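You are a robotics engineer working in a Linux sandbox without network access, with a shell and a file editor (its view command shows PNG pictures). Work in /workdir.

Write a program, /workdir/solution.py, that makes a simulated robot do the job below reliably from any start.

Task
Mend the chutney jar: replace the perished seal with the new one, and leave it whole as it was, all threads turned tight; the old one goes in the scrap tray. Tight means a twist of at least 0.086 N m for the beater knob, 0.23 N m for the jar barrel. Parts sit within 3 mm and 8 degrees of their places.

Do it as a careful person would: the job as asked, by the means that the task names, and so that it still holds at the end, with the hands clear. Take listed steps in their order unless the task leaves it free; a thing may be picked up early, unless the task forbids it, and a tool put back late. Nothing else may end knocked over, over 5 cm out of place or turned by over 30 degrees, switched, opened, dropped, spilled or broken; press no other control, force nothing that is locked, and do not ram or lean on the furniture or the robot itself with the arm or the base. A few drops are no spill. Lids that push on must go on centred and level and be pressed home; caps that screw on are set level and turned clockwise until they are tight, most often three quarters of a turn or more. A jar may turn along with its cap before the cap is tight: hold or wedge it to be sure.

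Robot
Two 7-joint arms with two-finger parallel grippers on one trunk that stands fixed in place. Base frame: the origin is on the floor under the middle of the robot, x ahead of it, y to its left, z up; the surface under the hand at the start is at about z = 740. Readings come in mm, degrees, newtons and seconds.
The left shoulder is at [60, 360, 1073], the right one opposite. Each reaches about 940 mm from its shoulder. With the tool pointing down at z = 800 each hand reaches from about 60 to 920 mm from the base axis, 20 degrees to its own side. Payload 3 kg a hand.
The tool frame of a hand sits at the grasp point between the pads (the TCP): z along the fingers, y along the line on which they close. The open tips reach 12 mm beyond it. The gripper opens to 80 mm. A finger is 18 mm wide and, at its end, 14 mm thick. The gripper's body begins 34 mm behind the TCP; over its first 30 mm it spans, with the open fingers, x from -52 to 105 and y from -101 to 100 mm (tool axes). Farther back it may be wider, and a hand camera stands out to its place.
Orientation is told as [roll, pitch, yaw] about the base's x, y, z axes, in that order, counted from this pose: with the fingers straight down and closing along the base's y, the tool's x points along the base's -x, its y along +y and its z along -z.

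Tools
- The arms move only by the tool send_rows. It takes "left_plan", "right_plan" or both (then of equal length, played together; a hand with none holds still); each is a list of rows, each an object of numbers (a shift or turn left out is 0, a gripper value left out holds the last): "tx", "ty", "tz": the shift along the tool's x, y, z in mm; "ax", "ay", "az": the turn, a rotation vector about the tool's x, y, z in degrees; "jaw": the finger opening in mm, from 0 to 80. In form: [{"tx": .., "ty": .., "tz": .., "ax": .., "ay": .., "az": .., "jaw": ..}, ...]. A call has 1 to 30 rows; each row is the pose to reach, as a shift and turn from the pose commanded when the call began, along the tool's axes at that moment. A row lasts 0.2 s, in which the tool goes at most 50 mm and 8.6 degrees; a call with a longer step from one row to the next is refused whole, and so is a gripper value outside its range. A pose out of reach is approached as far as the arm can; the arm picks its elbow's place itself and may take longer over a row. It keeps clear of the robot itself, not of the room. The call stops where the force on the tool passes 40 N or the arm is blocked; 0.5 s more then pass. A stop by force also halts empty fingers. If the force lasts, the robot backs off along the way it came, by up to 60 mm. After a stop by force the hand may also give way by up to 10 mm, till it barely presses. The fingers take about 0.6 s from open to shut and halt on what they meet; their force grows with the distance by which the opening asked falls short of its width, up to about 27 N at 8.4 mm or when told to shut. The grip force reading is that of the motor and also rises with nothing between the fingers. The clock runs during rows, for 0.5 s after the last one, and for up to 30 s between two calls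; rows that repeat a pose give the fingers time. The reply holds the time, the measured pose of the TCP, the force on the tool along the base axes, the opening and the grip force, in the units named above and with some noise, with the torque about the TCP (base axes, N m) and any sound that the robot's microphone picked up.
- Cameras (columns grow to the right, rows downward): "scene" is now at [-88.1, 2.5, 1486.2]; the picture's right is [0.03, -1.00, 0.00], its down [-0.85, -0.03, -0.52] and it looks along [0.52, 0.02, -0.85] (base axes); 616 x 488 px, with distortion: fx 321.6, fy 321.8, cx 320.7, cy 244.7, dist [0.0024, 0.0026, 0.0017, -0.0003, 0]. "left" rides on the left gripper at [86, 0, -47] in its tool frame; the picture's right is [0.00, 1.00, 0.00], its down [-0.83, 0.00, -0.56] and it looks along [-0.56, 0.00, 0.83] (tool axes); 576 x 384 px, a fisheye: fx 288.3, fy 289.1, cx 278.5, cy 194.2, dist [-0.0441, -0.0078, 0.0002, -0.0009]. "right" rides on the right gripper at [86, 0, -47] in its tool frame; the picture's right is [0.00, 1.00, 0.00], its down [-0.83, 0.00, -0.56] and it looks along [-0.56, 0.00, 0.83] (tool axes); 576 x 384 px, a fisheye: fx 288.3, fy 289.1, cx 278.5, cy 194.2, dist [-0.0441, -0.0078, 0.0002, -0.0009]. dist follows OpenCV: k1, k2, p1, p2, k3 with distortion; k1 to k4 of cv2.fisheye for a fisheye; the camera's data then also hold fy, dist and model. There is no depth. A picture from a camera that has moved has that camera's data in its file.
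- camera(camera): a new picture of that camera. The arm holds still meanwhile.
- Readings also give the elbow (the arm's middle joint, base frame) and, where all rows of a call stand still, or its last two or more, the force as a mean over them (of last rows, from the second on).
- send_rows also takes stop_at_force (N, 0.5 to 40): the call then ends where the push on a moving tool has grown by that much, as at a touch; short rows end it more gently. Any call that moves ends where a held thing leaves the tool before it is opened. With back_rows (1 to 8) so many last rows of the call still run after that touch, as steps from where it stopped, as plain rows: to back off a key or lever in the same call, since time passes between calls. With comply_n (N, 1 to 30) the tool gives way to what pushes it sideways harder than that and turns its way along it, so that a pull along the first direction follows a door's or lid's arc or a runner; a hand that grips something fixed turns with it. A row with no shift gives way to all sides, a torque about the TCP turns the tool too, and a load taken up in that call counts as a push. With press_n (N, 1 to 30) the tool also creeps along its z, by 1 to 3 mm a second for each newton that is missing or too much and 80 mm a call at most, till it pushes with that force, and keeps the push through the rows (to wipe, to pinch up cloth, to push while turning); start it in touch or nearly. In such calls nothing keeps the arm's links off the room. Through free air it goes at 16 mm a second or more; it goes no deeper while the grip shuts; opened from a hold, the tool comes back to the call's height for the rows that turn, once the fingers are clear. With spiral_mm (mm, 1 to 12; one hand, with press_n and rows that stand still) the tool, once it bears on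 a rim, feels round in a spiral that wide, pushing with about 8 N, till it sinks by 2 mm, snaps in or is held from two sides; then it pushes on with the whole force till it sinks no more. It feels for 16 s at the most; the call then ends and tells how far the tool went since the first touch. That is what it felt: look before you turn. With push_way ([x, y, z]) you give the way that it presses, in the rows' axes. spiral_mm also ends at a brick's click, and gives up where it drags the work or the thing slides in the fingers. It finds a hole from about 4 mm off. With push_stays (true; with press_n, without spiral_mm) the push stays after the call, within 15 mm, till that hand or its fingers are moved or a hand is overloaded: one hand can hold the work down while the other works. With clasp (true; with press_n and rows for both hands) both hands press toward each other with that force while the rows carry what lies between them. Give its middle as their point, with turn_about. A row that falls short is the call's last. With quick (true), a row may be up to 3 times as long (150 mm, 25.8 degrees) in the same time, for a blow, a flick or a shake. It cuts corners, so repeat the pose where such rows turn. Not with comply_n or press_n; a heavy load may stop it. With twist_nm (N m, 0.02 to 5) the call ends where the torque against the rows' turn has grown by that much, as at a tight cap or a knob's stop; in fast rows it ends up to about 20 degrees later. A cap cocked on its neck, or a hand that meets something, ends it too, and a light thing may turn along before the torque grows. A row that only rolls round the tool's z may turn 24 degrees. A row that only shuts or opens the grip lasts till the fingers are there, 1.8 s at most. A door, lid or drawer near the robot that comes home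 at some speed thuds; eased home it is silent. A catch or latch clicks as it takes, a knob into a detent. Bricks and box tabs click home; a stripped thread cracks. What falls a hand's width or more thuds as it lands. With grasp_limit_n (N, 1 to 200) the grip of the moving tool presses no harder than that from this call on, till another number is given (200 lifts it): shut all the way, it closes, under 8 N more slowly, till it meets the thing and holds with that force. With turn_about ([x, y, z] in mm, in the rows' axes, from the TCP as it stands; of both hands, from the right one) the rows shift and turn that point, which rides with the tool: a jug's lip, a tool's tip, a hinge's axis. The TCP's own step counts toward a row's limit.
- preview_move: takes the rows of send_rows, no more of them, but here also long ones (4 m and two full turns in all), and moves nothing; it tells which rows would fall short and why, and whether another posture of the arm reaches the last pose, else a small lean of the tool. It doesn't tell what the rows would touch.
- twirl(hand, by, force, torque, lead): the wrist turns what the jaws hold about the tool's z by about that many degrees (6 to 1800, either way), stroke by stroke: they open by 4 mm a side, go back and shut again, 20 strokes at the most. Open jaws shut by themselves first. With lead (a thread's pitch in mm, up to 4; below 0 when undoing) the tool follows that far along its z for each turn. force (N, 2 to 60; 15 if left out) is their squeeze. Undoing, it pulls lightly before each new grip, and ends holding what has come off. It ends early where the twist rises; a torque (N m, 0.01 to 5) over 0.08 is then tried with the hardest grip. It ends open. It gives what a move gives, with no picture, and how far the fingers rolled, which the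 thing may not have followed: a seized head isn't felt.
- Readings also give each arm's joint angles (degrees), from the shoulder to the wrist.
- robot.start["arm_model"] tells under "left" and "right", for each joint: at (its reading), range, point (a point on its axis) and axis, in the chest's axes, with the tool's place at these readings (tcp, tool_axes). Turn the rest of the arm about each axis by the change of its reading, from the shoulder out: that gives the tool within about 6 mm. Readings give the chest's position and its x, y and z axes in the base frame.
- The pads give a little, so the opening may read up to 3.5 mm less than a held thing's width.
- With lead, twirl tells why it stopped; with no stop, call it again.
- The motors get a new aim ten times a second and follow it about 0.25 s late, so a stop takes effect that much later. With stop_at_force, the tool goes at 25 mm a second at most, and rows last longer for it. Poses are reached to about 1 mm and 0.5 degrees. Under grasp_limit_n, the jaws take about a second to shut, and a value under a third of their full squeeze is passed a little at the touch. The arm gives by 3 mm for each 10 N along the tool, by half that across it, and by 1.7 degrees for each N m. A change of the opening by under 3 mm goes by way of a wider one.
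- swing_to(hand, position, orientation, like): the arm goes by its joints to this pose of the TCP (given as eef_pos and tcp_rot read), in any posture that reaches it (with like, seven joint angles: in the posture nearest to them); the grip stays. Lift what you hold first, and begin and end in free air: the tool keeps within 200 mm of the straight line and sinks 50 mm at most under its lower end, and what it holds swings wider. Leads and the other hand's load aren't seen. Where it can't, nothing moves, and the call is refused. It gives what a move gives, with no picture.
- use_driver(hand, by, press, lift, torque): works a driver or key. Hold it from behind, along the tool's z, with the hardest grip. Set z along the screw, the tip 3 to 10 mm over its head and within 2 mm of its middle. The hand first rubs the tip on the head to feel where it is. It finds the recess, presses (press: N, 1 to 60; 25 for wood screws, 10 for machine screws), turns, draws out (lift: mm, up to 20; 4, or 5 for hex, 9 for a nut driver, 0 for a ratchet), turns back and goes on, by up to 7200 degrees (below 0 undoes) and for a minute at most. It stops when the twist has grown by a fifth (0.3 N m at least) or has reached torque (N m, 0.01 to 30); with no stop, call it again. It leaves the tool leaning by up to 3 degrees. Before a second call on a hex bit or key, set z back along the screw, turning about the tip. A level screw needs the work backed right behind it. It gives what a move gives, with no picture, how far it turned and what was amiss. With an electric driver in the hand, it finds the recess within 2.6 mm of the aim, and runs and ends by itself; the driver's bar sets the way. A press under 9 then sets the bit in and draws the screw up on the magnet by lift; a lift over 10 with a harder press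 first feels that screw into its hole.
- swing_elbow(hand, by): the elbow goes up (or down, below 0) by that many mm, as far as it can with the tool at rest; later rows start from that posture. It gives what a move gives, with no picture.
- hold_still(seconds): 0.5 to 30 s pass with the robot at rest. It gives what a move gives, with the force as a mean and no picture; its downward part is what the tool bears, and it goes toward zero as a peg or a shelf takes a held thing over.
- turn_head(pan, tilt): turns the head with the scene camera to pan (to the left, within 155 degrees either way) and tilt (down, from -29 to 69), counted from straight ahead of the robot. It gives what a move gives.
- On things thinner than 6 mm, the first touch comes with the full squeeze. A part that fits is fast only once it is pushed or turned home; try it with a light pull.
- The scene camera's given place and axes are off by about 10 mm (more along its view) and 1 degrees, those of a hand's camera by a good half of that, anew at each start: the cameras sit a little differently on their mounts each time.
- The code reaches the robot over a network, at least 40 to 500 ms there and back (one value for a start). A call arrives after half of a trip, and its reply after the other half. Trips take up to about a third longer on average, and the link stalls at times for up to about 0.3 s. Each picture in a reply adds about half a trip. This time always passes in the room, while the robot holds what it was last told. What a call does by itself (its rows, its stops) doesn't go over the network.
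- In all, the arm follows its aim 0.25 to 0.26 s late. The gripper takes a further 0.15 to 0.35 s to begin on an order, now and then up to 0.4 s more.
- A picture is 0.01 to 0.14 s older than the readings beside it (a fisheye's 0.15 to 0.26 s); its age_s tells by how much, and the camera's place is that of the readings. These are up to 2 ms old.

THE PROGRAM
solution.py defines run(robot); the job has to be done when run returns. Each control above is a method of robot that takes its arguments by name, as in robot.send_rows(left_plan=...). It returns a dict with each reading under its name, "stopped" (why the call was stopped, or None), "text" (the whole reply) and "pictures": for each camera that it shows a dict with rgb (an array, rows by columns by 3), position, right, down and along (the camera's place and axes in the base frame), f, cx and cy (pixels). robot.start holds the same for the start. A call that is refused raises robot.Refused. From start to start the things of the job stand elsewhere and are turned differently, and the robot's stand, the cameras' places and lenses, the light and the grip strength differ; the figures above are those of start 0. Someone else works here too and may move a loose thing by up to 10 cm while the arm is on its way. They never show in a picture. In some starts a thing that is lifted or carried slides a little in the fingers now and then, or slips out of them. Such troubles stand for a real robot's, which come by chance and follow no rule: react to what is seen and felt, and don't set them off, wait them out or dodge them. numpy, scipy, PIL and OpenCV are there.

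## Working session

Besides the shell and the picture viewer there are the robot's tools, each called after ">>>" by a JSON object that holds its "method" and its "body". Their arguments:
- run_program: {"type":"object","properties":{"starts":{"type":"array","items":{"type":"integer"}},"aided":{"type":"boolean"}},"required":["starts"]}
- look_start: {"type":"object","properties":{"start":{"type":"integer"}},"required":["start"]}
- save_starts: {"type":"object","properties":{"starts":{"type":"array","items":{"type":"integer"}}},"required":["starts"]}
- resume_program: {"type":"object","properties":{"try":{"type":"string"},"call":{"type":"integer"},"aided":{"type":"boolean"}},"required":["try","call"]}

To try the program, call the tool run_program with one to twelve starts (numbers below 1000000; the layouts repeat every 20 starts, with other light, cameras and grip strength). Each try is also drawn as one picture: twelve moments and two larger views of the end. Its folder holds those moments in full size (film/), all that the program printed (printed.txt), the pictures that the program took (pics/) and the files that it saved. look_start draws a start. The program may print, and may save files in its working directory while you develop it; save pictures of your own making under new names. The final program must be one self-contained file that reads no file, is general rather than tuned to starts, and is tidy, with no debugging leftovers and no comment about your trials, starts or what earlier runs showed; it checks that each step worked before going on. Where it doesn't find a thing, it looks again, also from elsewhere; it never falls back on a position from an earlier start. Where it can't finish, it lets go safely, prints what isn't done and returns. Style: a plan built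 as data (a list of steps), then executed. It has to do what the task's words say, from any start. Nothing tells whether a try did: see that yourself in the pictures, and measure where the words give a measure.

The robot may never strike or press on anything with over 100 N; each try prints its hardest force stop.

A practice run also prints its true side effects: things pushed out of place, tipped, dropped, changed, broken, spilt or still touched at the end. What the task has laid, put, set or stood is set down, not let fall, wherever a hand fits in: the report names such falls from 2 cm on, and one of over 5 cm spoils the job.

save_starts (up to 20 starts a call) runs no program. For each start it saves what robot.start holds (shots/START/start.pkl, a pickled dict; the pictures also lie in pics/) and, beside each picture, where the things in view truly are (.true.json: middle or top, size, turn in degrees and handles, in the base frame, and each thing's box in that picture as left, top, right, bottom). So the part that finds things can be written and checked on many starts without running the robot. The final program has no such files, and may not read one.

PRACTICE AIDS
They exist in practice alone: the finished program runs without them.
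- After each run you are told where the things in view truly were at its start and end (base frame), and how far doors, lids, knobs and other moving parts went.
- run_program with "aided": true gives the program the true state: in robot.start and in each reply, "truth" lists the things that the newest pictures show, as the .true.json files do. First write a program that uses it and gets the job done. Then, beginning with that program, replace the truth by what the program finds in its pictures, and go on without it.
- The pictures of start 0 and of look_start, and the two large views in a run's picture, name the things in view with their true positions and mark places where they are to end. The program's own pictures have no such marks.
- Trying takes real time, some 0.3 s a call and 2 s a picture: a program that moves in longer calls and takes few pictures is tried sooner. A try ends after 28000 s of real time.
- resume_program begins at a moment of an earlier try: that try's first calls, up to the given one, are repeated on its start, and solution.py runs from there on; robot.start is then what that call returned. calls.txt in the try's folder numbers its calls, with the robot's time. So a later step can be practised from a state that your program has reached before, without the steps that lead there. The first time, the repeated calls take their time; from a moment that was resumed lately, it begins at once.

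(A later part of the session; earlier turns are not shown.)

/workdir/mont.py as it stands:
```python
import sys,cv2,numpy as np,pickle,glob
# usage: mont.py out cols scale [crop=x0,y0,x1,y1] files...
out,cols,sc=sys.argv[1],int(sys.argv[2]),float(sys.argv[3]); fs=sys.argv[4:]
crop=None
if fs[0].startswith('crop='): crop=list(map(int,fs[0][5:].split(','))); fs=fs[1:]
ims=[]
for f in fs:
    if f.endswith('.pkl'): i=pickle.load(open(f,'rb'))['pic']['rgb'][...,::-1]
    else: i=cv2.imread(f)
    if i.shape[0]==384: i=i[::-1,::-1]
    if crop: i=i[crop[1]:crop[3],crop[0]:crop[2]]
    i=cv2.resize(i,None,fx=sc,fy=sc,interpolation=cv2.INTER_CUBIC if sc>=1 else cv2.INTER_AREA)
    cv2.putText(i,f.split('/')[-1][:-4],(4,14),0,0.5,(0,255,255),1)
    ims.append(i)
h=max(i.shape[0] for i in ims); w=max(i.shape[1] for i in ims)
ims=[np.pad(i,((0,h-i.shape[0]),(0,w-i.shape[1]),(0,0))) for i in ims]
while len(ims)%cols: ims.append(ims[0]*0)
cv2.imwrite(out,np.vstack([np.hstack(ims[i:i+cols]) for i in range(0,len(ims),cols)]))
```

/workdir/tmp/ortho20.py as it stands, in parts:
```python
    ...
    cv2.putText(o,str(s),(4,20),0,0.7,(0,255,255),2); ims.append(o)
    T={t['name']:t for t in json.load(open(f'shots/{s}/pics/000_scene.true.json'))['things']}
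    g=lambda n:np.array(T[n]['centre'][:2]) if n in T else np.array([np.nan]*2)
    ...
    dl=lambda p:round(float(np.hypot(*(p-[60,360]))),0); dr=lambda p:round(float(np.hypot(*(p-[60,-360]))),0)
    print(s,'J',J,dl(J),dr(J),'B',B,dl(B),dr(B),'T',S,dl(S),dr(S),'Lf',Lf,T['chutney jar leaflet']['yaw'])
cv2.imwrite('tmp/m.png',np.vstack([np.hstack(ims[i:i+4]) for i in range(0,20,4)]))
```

View /workdir/tmp/m.png

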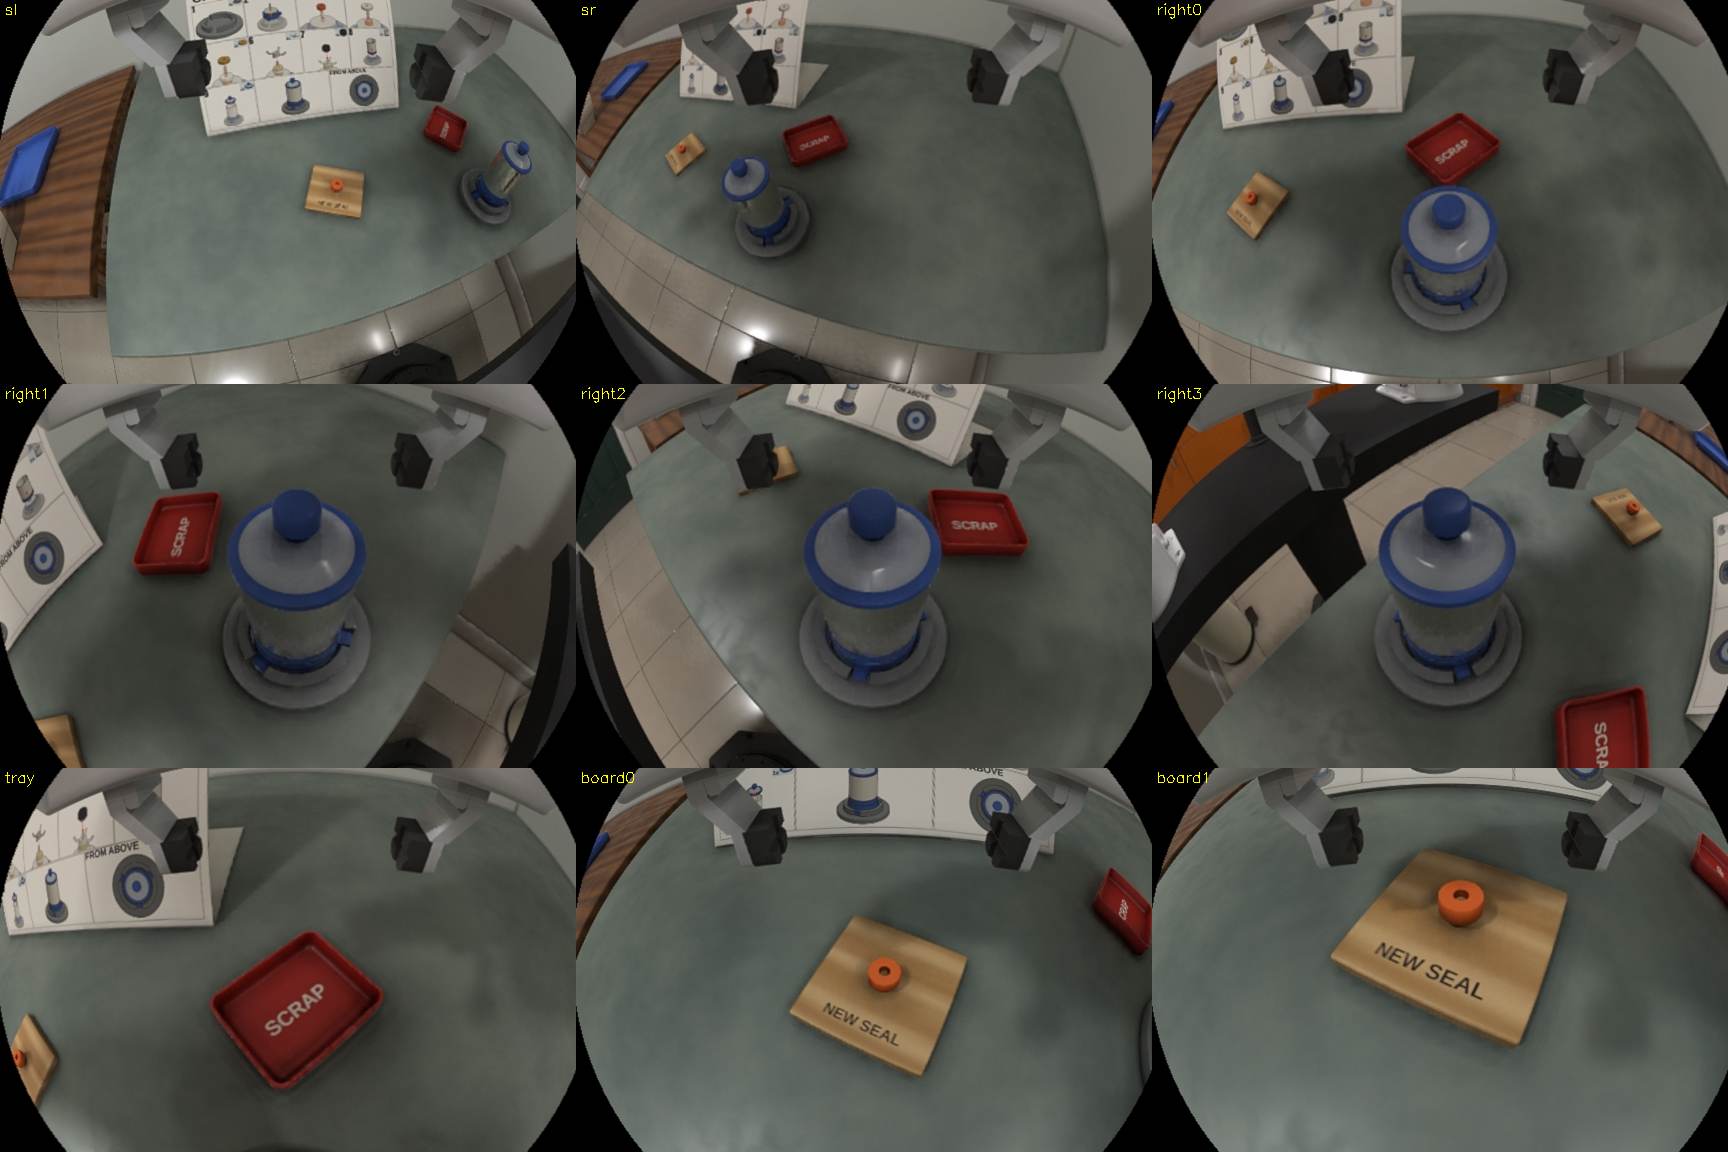

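```bash
cd /workdir; sed -i "s|T={t\['name'\]:t for t in json.load(open(f'shots/{s}/pics/000_scene.true.json'))\['things'\]}|T={t['name']:t for cam in ('scene','left','right') for t in json.load(open(f'shots/{s}/pics/000_{cam}.true.json'))['things']}|; s|T\['chutney jar leaflet'\]\['yaw'\]|T.get('chutney jar leaflet',{}).get('yaw')|" tmp/ortho20.py; python3 tmp/ortho20.py
```

```text
0 J [465. -62.] 585.0 503.0 B [555. 230.] 512.0 770.0 T [646. -69.] 726.0 654.0 Lf [834. 221.] -91.0
1 J [600. 134.] 585.0 732.0 B [540. 417.] 483.0 913.0 T [ 579. -172.] 743.0 552.0 Lf [nan nan] None
2 J [762. -71.] 824.0 759.0 B [726. 234.] 678.0 892.0 T [ 719. -288.] 924.0 663.0 Lf [989. 145.] -90.0
3 J [650. -94.] 744.0 647.0 B [666. 204.] 626.0 828.0 T [ 678. -320.] 919.0 619.0 Lf [nan nan] None
4 J [726. -49.] 782.0 735.0 B [711. 297.] 654.0 925.0 T [ 721. -269.] 912.0 667.0 Lf [nan nan] None
5 J [641. -42.] 707.0 662.0 B [638. 229.] 593.0 825.0 T [ 648. -307.] 889.0 590.0 Lf [840. 234.] -85.0
6 J [645. -47.] 713.0 663.0 B [710. 250.] 659.0 891.0 T [ 753. -302.] 958.0 695.0 Lf [nan nan] None
7 J [701. 121.] 684.0 801.0 B [716. 377.] 656.0 987.0 T [ 677. -134.] 790.0 657.0 Lf [nan nan] None
8 J [550.  73.] 568.0 654.0 B [570. 257.] 520.0 800.0 T [ 608. -317.] 871.0 550.0 Lf [779. 261.] -81.0
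9 J [607.  30.] 639.0 672.0 B [627. 307.] 569.0 875.0 T [ 639. -260.] 848.0 588.0 Lf [868. 276.] -74.0
10 J [612.   9.] 654.0 664.0 B [634. 332.] 575.0 899.0 T [ 697. -212.] 856.0 654.0 Lf [nan nan] None
11 J [662. -18.] 711.0 692.0 B [691. 230.] 644.0 864.0 T [ 668. -289.] 889.0 612.0 Lf [926. 181.] -84.0
12 J [621. 117.] 611.0 736.0 B [669. 302.] 612.0 900.0 T [629. -68.] 712.0 640.0 Lf [nan nan] None
13 J [412.  97.] 439.0 577.0 B [523. 405.] 465.0 894.0 T [ 566. -132.] 706.0 555.0 Lf [794. 309.] -95.0
14 J [566. -35.] 642.0 601.0 B [559. 240.] 513.0 780.0 T [ 505. -314.] 808.0 447.0 Lf [781. 213.] -83.0
15 J [473.  -5.] 551.0 545.0 B [605. 246.] 557.0 815.0 T [ 592. -271.] 825.0 539.0 Lf [843. 121.] -76.0
16 J [597.  -3.] 648.0 645.0 B [544. 301.] 488.0 819.0 T [ 570. -265.] 807.0 519.0 Lf [859. 238.] -72.0
17 J [694.  79.] 693.0 771.0 B [682. 358.] 622.0 950.0 T [ 691. -194.] 840.0 652.0 Lf [nan nan] None
18 J [601. -31.] 668.0 633.0 B [701. 305.] 643.0 924.0 T [ 642. -244.] 839.0 593.0 Lf [932. 267.] -102.0
19 J [547.  -3.] 607.0 604.0 B [547. 221.] 506.0 758.0 T [ 613. -286.] 850.0 558.0 Lf [841. 210.] -94.0
```

View /workdir/tmp/m.png

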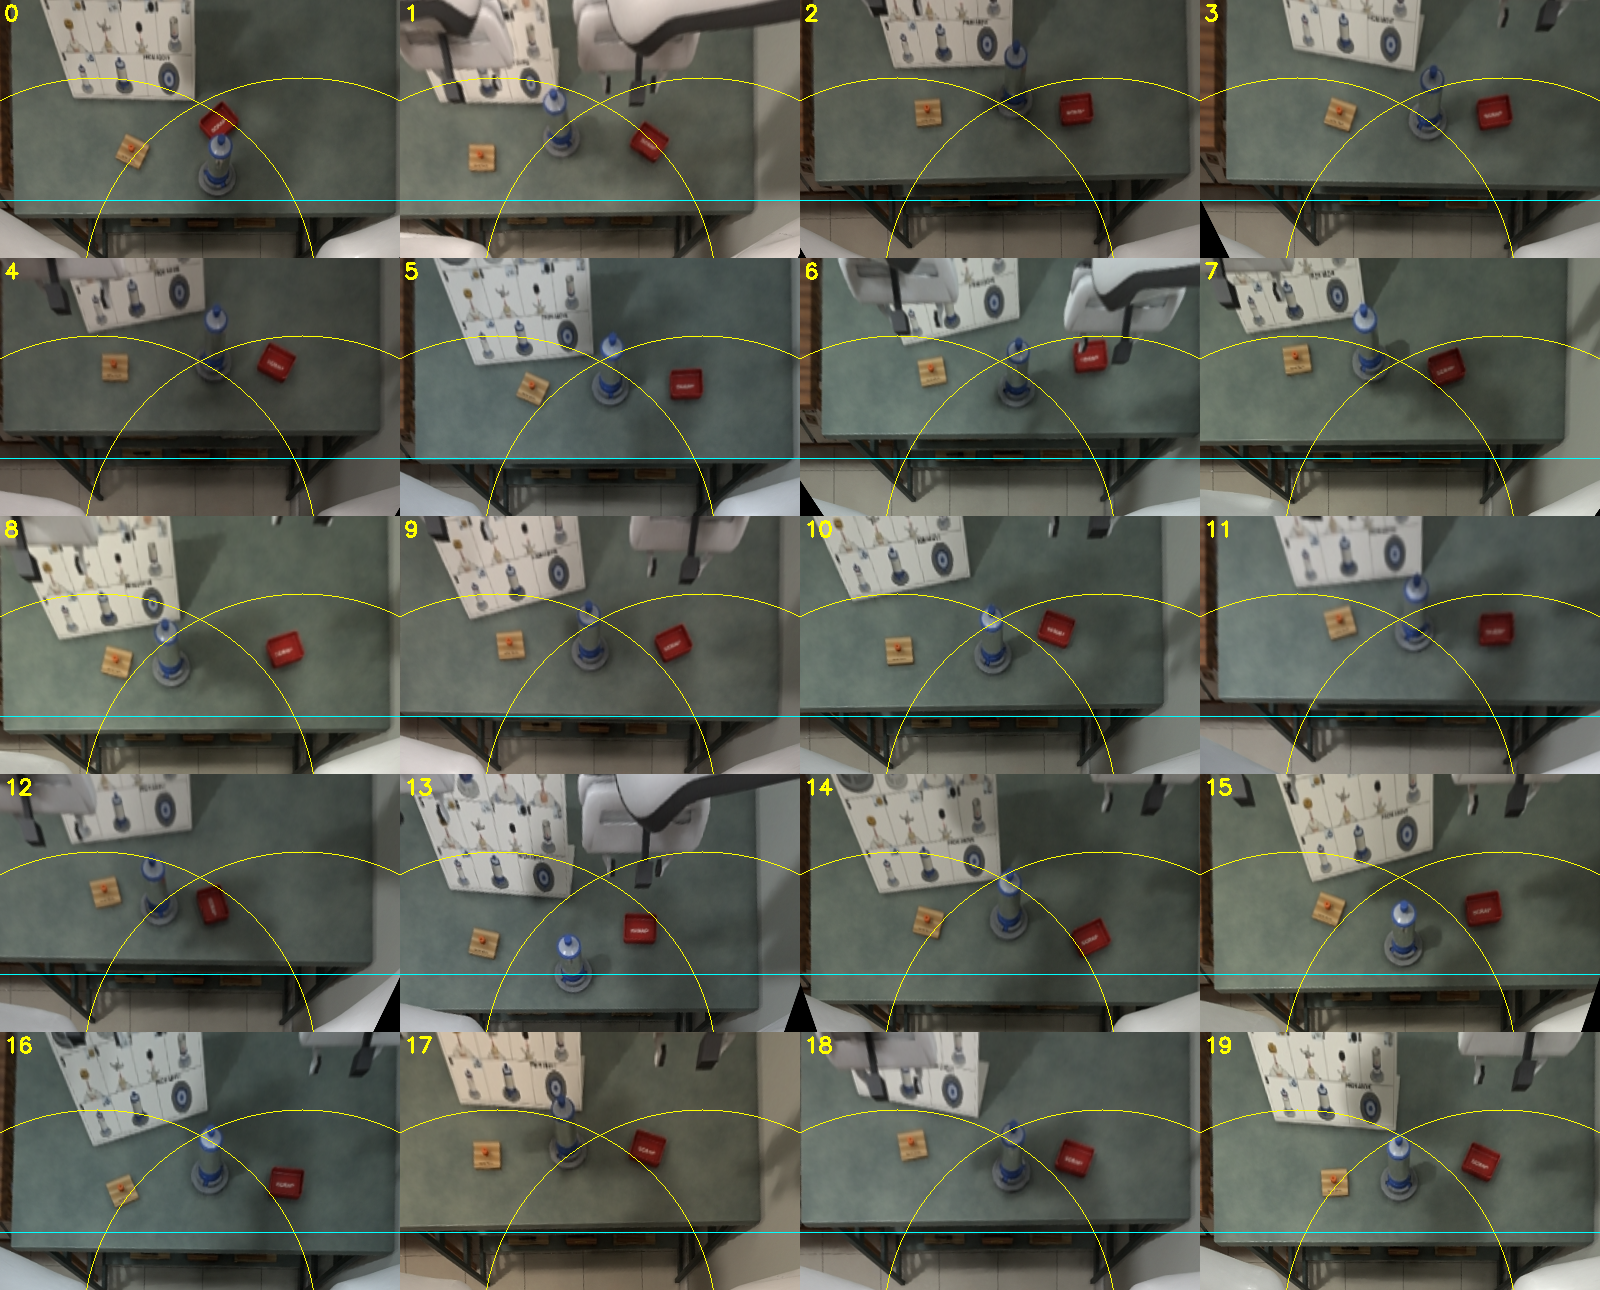

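```bash
mkdir -p /workdir/dev; cd /workdir; cat > dev/vis.py <<'E'
import cv2, numpy as np
from scipy import ndimage
from scipy.optimize import least_squares, minimize
from scipy.spatial.transform import Rotation
TABLE=740.0
class View:
    def __init__(self,pic,mount=None):
        self.pic=pic; self.mount=np.zeros(6) if mount is None else mount
        self.axes=np.array([pic['right'],pic['down'],pic['along']],float)
        self.origin=np.array(pic['position'],float)
        self.rgb=pic['rgb'].astype(np.float32)
    @property
    def eye(self): return self.origin+self.mount[:3]@self.axes
    def local(self,points,mount=None):
        m=self.mount if mount is None else mount
        return ((points-self.origin)@self.axes.T-m[:3])@Rotation.from_rotvec(m[3:],degrees=True).as_matrix()
    def project(self,points):
        d=self.local(points); pic=self.pic; k=pic['dist']
        if pic.get('model')=='fisheye':
            r=np.hypot(d[...,0],d[...,1])+1e-9; t=np.arctan2(r,d[...,2])
            s=t*(1+k[0]*t**2+k[1]*t**4+k[2]*t**6+k[3]*t**8)/r
            x,y=d[...,0]*s,d[...,1]*s; ok=t<1.0
        else:
            u,v=d[...,0]/np.maximum(d[...,2],1),d[...,1]/np.maximum(d[...,2],1); r=u*u+v*v
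            s=1+k[0]*r+k[1]*r*r+k[4]*r**3
            x,y=u*s+2*k[2]*u*v+k[3]*(r+2*u*u),v*s+k[2]*(r+2*v*v)+2*k[3]*u*v; ok=r<3
        return np.where(ok[...,None],np.stack([pic['f']*x+pic['cx'],pic['fy']*y+pic['cy']],-1),-99)
    def sample(self,img,uv):
        uv=uv.astype(np.float32)
        return cv2.remap(img,uv[...,0],uv[...,1],cv2.INTER_LINEAR)
    def flat(self,grid,z,img=None):
        return self.sample(self.rgb if img is None else img,self.project(np.dstack([grid,np.full(grid.shape[:2],z)])))
def grid_of(x0,x1,y0,y1,step):
    return np.stack(np.meshgrid(np.arange(x0,x1,step),np.arange(y0,y1,step),indexing='ij'),-1).astype(float)
E
cat > tmp/t1.py <<'E'
import sys; sys.path.insert(0,'dev')
from vis import *
import pickle
G=grid_of(240,1000,-620,620,4)
def table_mask(v):
    o=v.flat(G,TABLE); seen=o.max(-1)>3
    l=np.log(cv2.GaussianBlur(o,(0,0),1.0)+6)
    mid=seen&(G[...,0]>480)&(G[...,0]<800)&(abs(G[...,1])<450)
    ref=np.median(l[mid],0); d=l-ref
    lum=d.mean(-1); ch=np.linalg.norm(d-lum[...,None],axis=-1)
    g=np.sqrt(sum(ndimage.sobel(l[...,c],a)**2 for c in range(3) for a in (0,1))/3)/8
    m=seen&(g<0.03)&(ch<0.09)&(lum>-0.9)&(lum<0.5)
    m=ndimage.binary_opening(m,iterations=2)
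    lab,n=ndimage.label(m); k=np.argmax(np.bincount(lab[mid&m]))
    return o,lab==k,g,ch,lum
vs=[View(pickle.load(open(f'shots/{s}/start.pkl','rb'))['pictures']['scene']) for s in range(20)]
vs+=[View(pickle.load(open(f'runs/012_start{s}/{n}.pkl','rb'))['pic']) for s in (0,1,13,2) for n in ('sl','sr')]
ims=[]
for v in vs:
    o,m,g,ch,lum=table_mask(v); o=o[...,::-1].copy(); o[m]=o[m]*0.6+np.array([0,90,0]); ims.append(o[::-1,::-1])
ims+=[ims[0]*0]*2
cv2.imwrite('tmp/m.png',np.vstack([np.hstack(ims[i:i+5]) for i in range(0,30,5)]))
E
python3 tmp/t1.py
```

```text
[ WARN:0@0.821] global loadsave.cpp:1063 imwrite_ Unsupported depth image for selected encoder is fallbacked to CV_8U.
```

View /workdir/tmp/m.png

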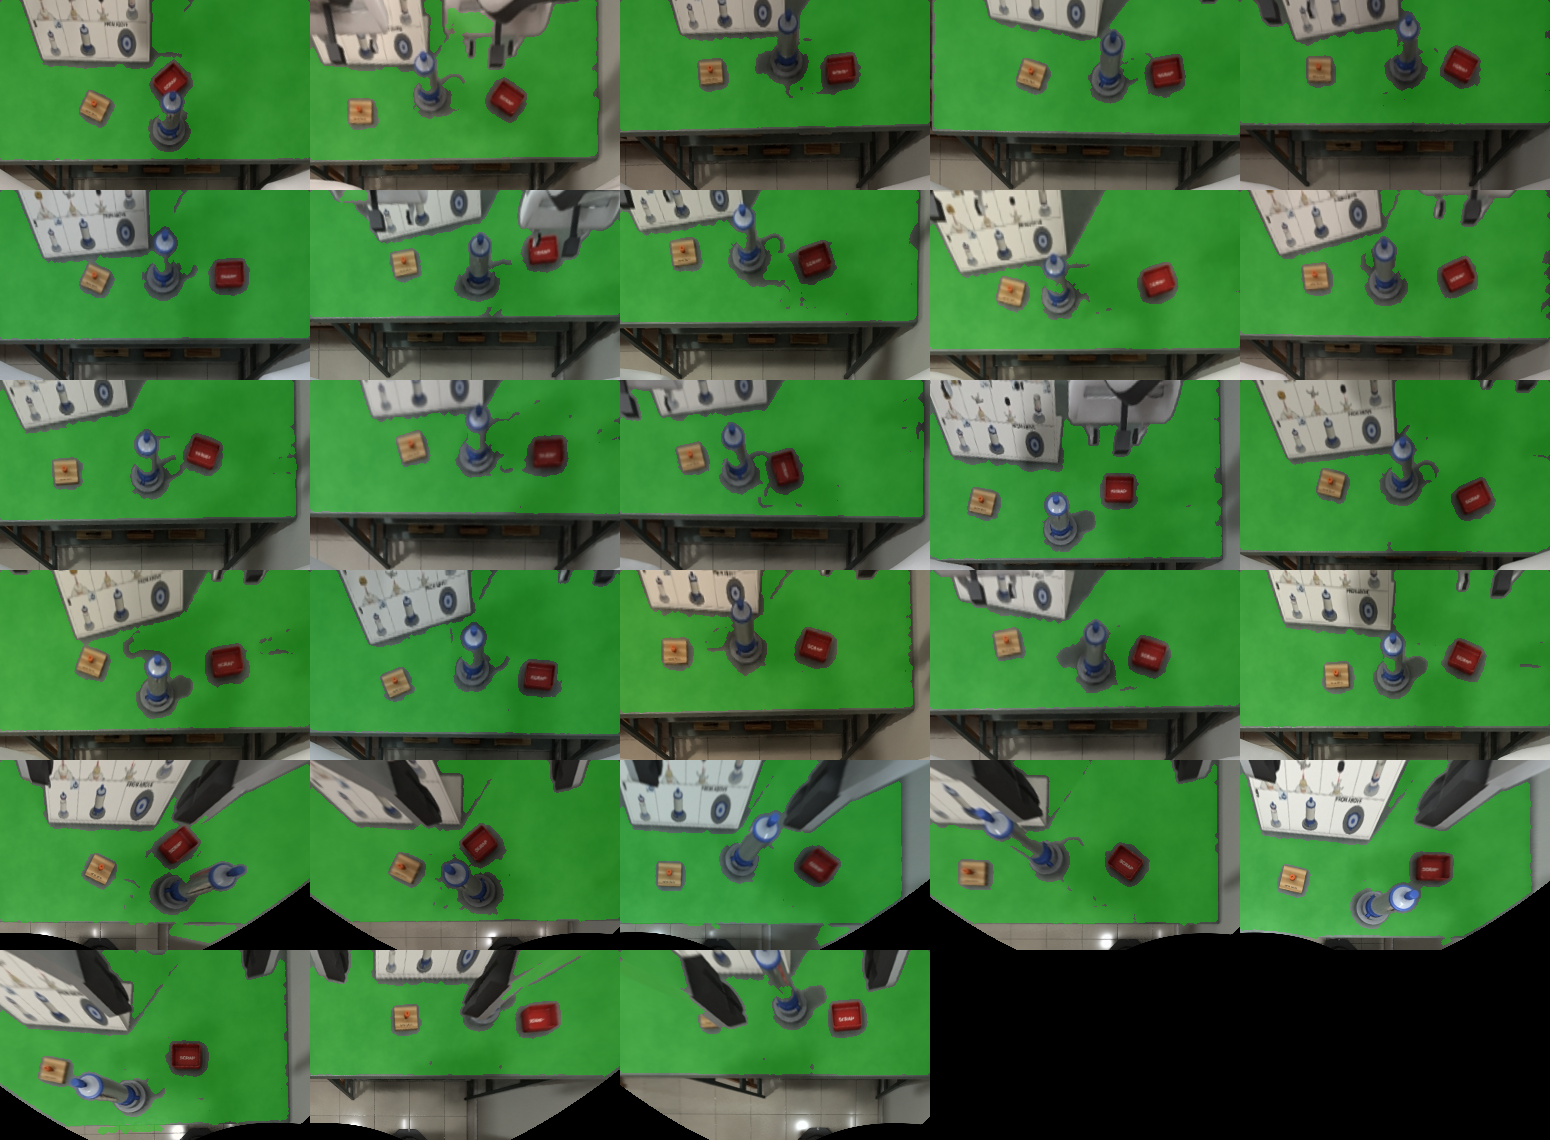

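```bash
cd /workdir; python3 mont.py tmp/m.png 3 3 crop=200,80,400,270 runs/012_start0/right1.pkl runs/012_start1/left2.pkl runs/012_start13/left3.pkl runs/012_start2/right2.pkl runs/012_start13/right0.pkl runs/012_start1/right3.pkl; python3 mont.py tmp/m2.png 3 3 crop=200,60,400,250 runs/006_start5/a[567].pkl runs/010_start5/a[2-6].pkl runs/009_start5/a6.pkl
```

```text
(no output)
```

View /workdir/tmp/m.png

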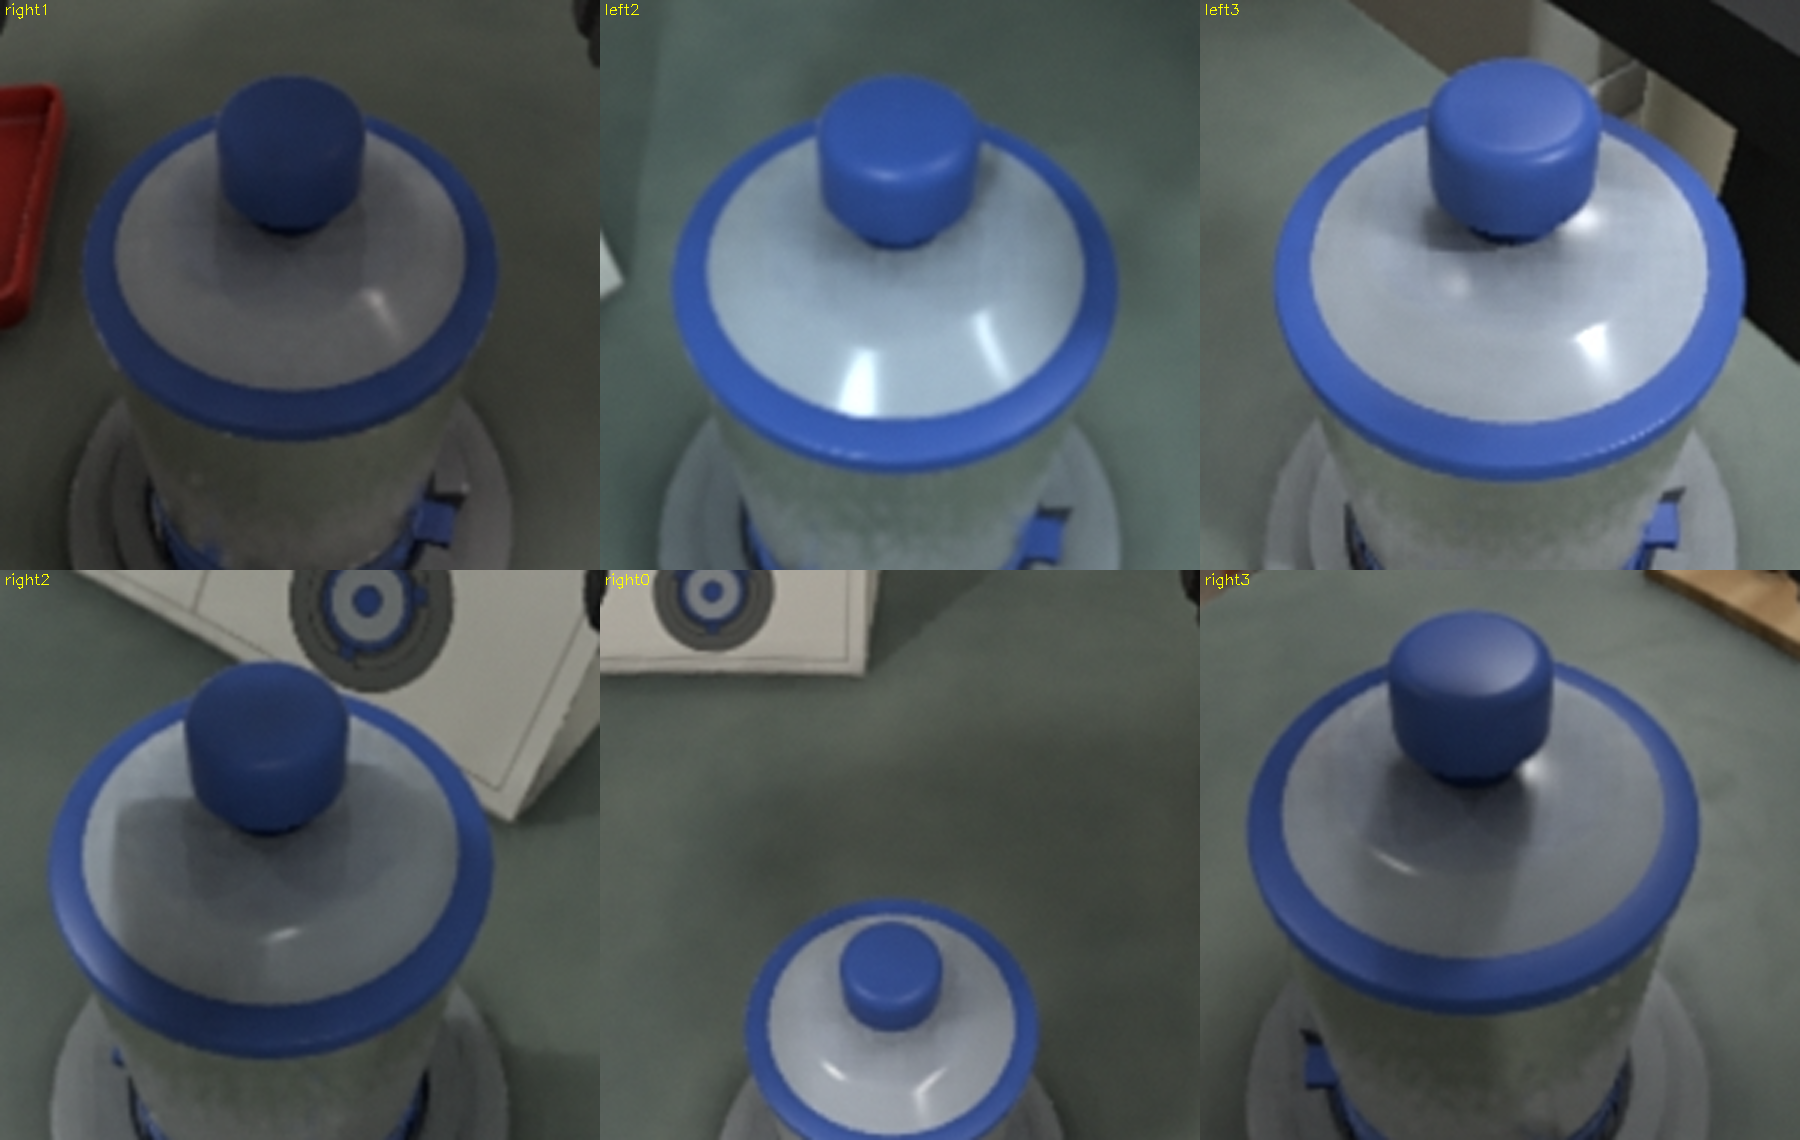

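View /workdir/tmp/m2.png

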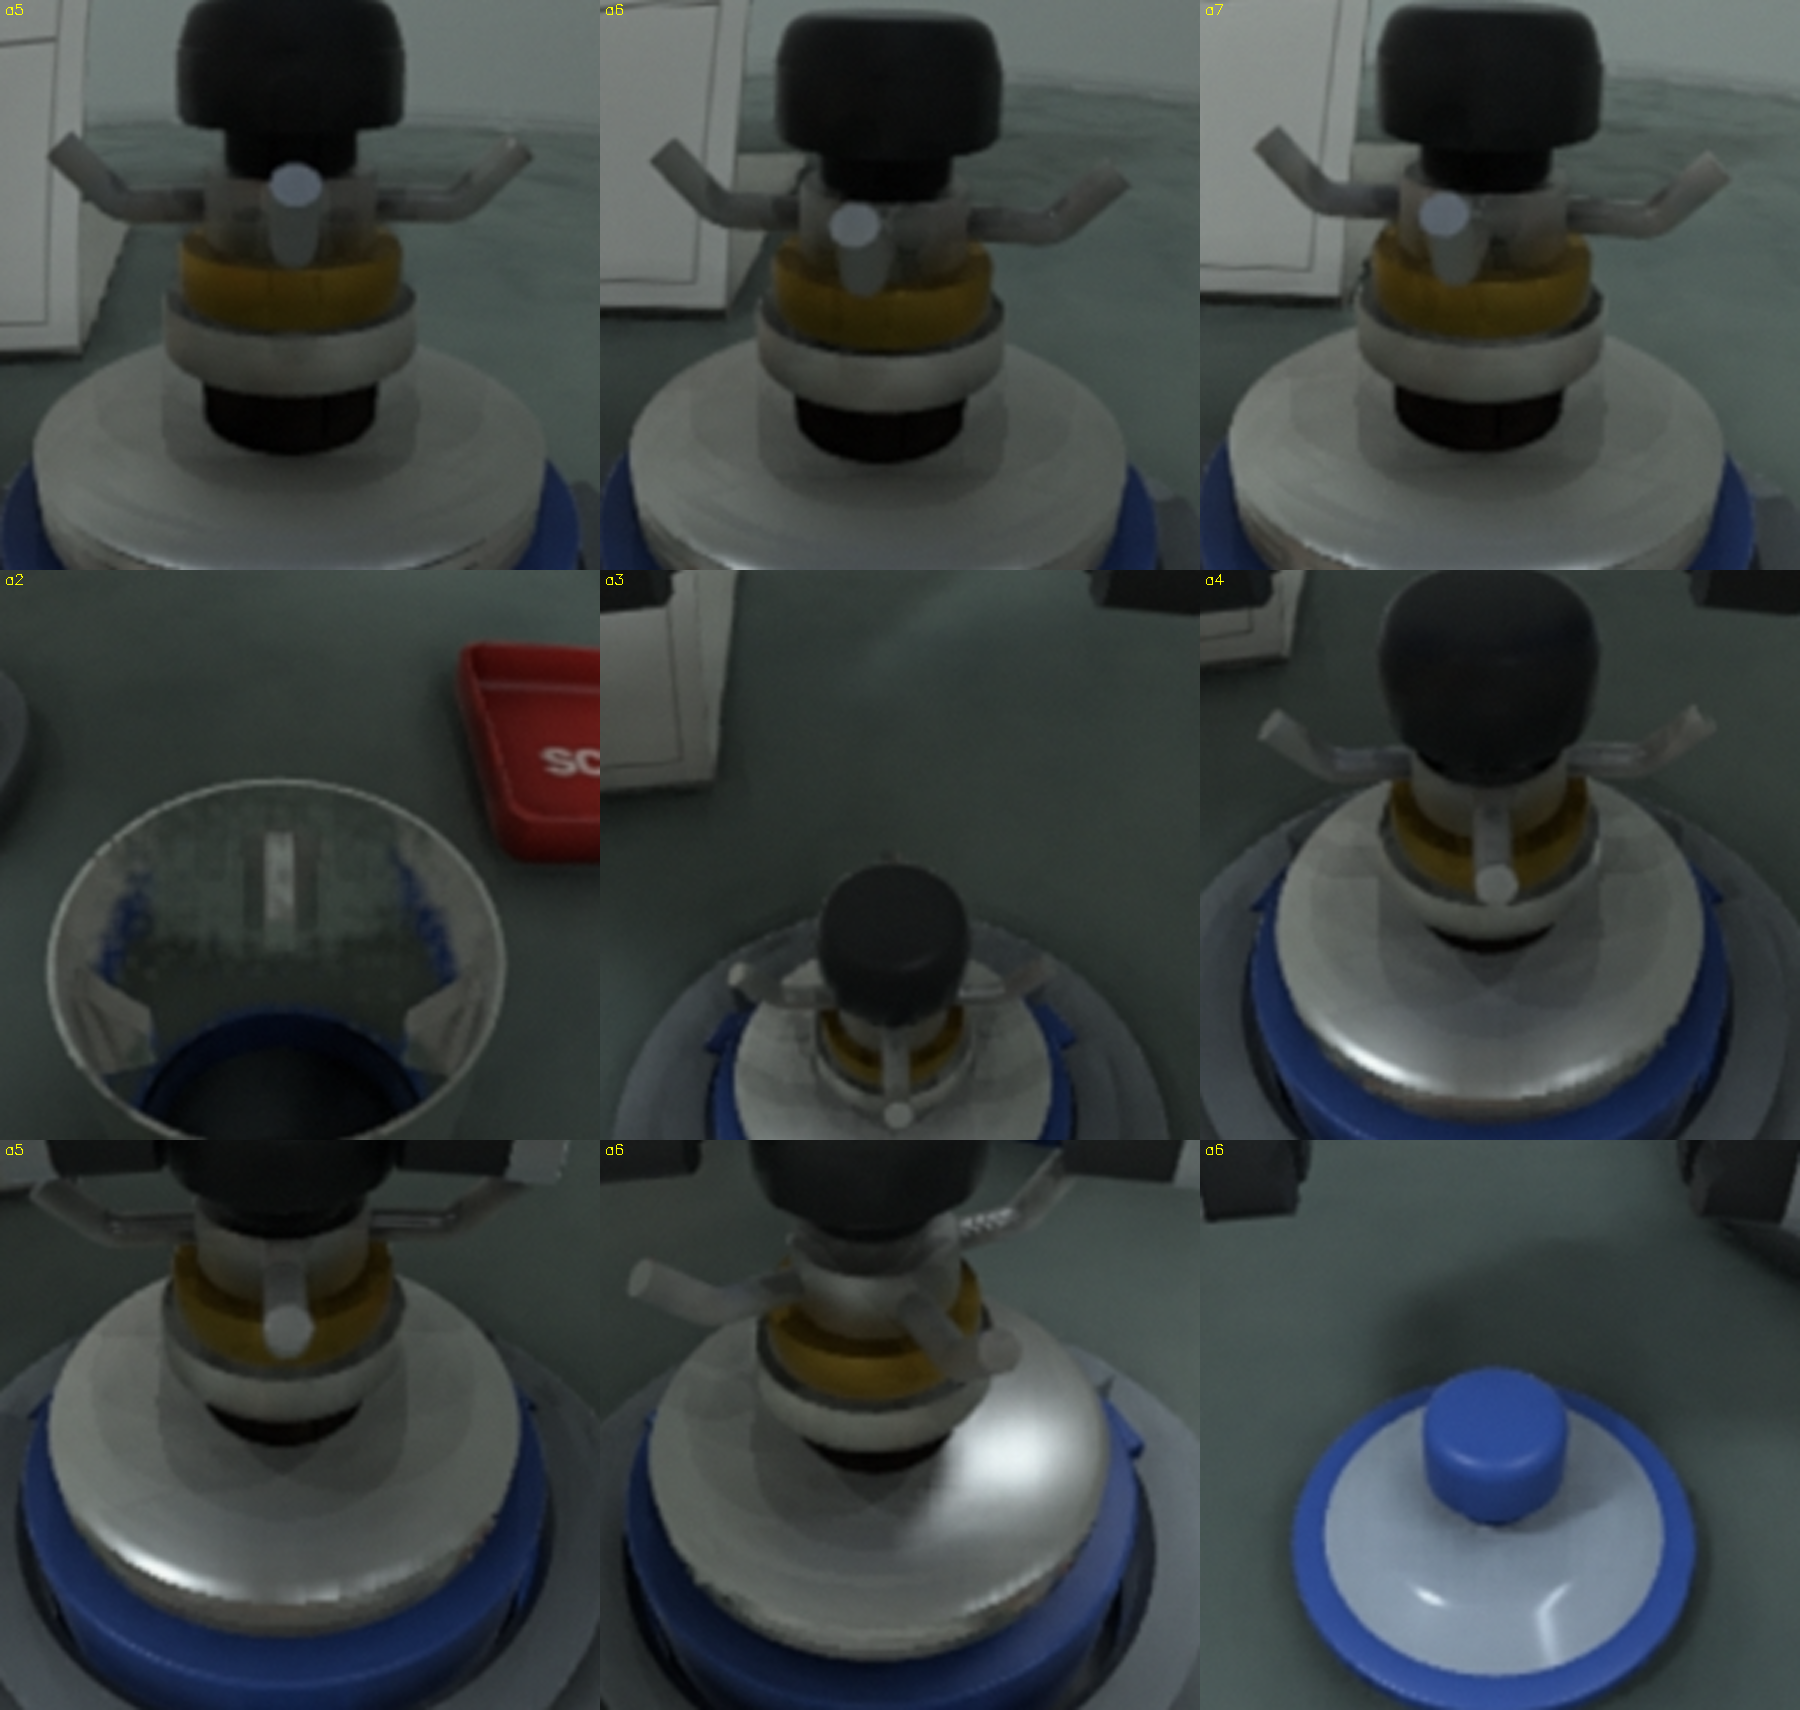

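```bash
cd /workdir; cat >> dev/vis.py <<'E'

from collections import namedtuple
Edge=namedtuple('Edge','radius height first last channel sign')
MIX={'blue':(-.5,-.5,1),'warm':(1,0,-1),'red':(1,-1,0),'light':(1/3,1/3,1/3)}
def slopes(view,around,blur):
    G=grid_of(-130,131,-130,131,10)+around[:2]
    px=view.flat(G,TABLE).reshape(-1,3); ref=np.median(px[px.max(1)>3],0)
    img=cv2.GaussianBlur(view.rgb/ref,(0,0),blur)
    out={}
    for k,m in MIX.items():
        c=img@np.float32(m); out[k]=np.dstack(np.gradient(c)[::-1])*(2.5*np.hypot(blur,1))
    return out
def match(view,sl,shape,centres,spacing=6,soft=0.15,parts=False):
    to=view.eye-centres; az=np.arctan2(to[:,1],to[:,0])[:,None]; res=[]
    for e in shape:
        a=az+np.radians(np.linspace(e.first,e.last,max(4,int((e.last-e.first)/spacing))))
        uv=view.project(centres[:,None]+np.stack([e.radius*np.cos(a),e.radius*np.sin(a),0*a+e.height],-1))
        t=np.gradient(uv,axis=1); t/=np.linalg.norm(t,axis=-1,keepdims=True)+1e-9
        g=np.stack([ndimage.map_coordinates(sl[e.channel][...,i],[uv[...,1],uv[...,0]],order=1) for i in (0,1)],-1)
        across=g[...,1]*t[...,0]-g[...,0]*t[...,1]
        across=abs(across) if e.sign==0 else across*e.sign
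        res.append(across/(np.linalg.norm(g,axis=-1)+soft))
    return [r.mean(1) for r in res] if parts else np.hstack(res).mean(1)
def locate(view,shape,guess,span,free=2):
    best=np.array(guess,float); px=np.linalg.norm(view.eye-best)/view.pic['f']
    step=1.5*px; sl=slopes(view,best,1.3)
    G=grid_of(-span,span+step,-span,span+step,step).reshape(-1,2)
    C=best+np.c_[G,0*G[:,0]]; best=C[np.argmax(match(view,sl,shape,C,15))]
    sl=slopes(view,best,0.8)
    f=lambda q:-match(view,sl,shape,(best+np.r_[q,np.zeros(3-free)])[None],3,0.5)[0]
    r=minimize(f,np.zeros(free),method='Nelder-Mead',options=dict(initial_simplex=np.vstack([np.zeros(free),np.eye(free)*px]),xatol=0.02,fatol=1e-4))
    best=best+np.r_[r.x,np.zeros(3-free)]
    return best,match(view,sl,shape,best[None])[0]
E
cat > tmp/t2.py <<'E'
import sys; sys.path.insert(0,'dev')
from vis import *
import pickle,os,time
np.set_printoptions(precision=2,suppress=True,linewidth=200)
LID=[Edge(28.5,0,-135,135,'blue',1)]
def ring_fit(v,guess,r):
    # rough: both circles, then inner circle in 3D
    p,s=locate(v,[Edge(r,0,-135,135,'blue',1),Edge(35,-4,-135,135,'blue',-1)],guess,14)
    best=None
    for dz in (-6,-3,0,3,6):
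        d=(p-v.eye); q=p+d/d[2]*dz
        c=locate(v,[Edge(r,0,-135,135,'blue',1)],q,1.5,3)
        if best is None or c[1]>best[1]: best=c
    return best
for s in (0,1,13,2):
  for h in ('right','left'):
    fs=[f'runs/012_start{s}/{h}{i}.pkl' for i in range(4)]
    if not all(map(os.path.exists,fs)): continue
    D=[pickle.load(open(f,'rb')) for f in fs]
    T=[t for t in D[1]['truth'] if 'lid' in t['name']][0]['centre']
    m=np.zeros(6); J=np.array([*T[:2],871.]); t0=time.time()
    vs=[View(d['pic']) for d in D]
    for it in range(2):
        for v in vs: v.mount=m
        fits=[ring_fit(v,J,28.5) for v in vs]
        loc=[v.local(f[0]) for v,f in zip(vs,fits)]
        def res(x):
            out=[]
            for v,l in zip(vs,loc):
                e=v.local(x[6:9],x[:6])-l*x[9]; u=l/np.linalg.norm(l); al=e@u; k=np.linalg.norm(l)/130
                out+=list((e-al*u)/(0.08*k))+[al/(0.3*k*k)]
            return np.r_[out,x[:3]/4,x[3:6]/0.6]
        r=least_squares(res,np.r_[m,J,1]); m=r.x[:6]; J=r.x[6:9]
    print(s,h,'mount',m,'J',J,'true',T[:2],'rad',(28.5*r.x[9]).round(2),'cost',round(r.cost,1),'sc',np.array([f[1] for f in fits]),round(time.time()-t0,1))
    print('     ',np.array([f[0]-J for f in fits]).round(2).tolist())
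E
python3 tmp/t2.py
```

```text
0 right mount [-1.81 -4.96 -4.72  0.74  0.79  0.61] J [464.61 -62.55 862.45] true [465.0, -62.0] rad 29.21 cost 6.0 sc [0.77 0.76 0.75 0.76] 1.3
      [[-1.89, -0.01, 4.2], [-1.03, 1.34, 2.48], [-1.63, -1.17, 2.61], [1.05, -1.25, 2.22]]
0 left mount [ 5.23 -1.59 -2.9   0.49  0.27 -0.13] J [464.59 -62.33 869.13] true [465.0, -62.0] rad 29.13 cost 14.9 sc [0.8  0.75 0.77 0.74] 1.3
      [[-1.85, 0.12, 3.88], [-1.15, -1.02, 1.7], [-1.2, 1.13, 2.49], [1.31, 1.49, 2.2]]
1 right mount [-3.66  2.28 -2.11 -0.38  0.05 -0.2 ] J [599.6  134.25 877.57] true [600.0, 134.0] rad 28.98 cost 14.1 sc [0.8  0.78 0.77 0.76] 1.2
      [[-1.41, -0.08, 2.84], [-1.05, 0.93, 1.47], [-0.98, -0.82, 1.89], [1.01, -1.18, 1.46]]
1 left mount [ 1.04  1.12  0.17 -0.37 -0.17 -0.17] J [599.87 134.02 870.42] true [600.0, 134.0] rad 29.18 cost 2.1 sc [0.78 0.75 0.77 0.76] 1.3
      [[-2.02, 0.04, 4.25], [-1.17, -1.32, 2.19], [-1.55, 1.21, 2.51], [1.34, 1.56, 2.45]]
13 right mount [ 0.93 -3.6  -4.62  0.35 -0.03  0.21] J [411.56  96.63 864.99] true [412.0, 97.0] rad 29.12 cost 13.3 sc [0.78 0.76 0.76 0.74] 1.2
      [[-1.89, 0.02, 4.12], [-1.26, 1.31, 2.35], [-1.25, -0.79, 2.39], [1.25, -1.56, 2.27]]
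13 left mount [0.82 5.36 5.38 0.09 0.38 0.26] J [411.48  96.77 875.15] true [412.0, 97.0] rad 28.87 cost 8.7 sc [0.8  0.76 0.79 0.77] 1.3
      [[-0.77, 0.04, 1.62], [-0.83, -0.68, 1.3], [-0.6, 0.44, 1.01], [0.84, 0.84, 1.15]]
2 right mount [-1.96  3.55  2.56  0.67 -0.29  0.08] J [762.1  -70.53 864.22] true [762.0, -71.0] rad 29.65 cost 4.5 sc [0.78 0.76 0.74 0.75] 1.2
      [[-3.08, -0.15, 6.77], [-2.14, 2.44, 4.27], [-2.64, -2.26, 4.23], [2.36, -2.5, 4.4]]
```

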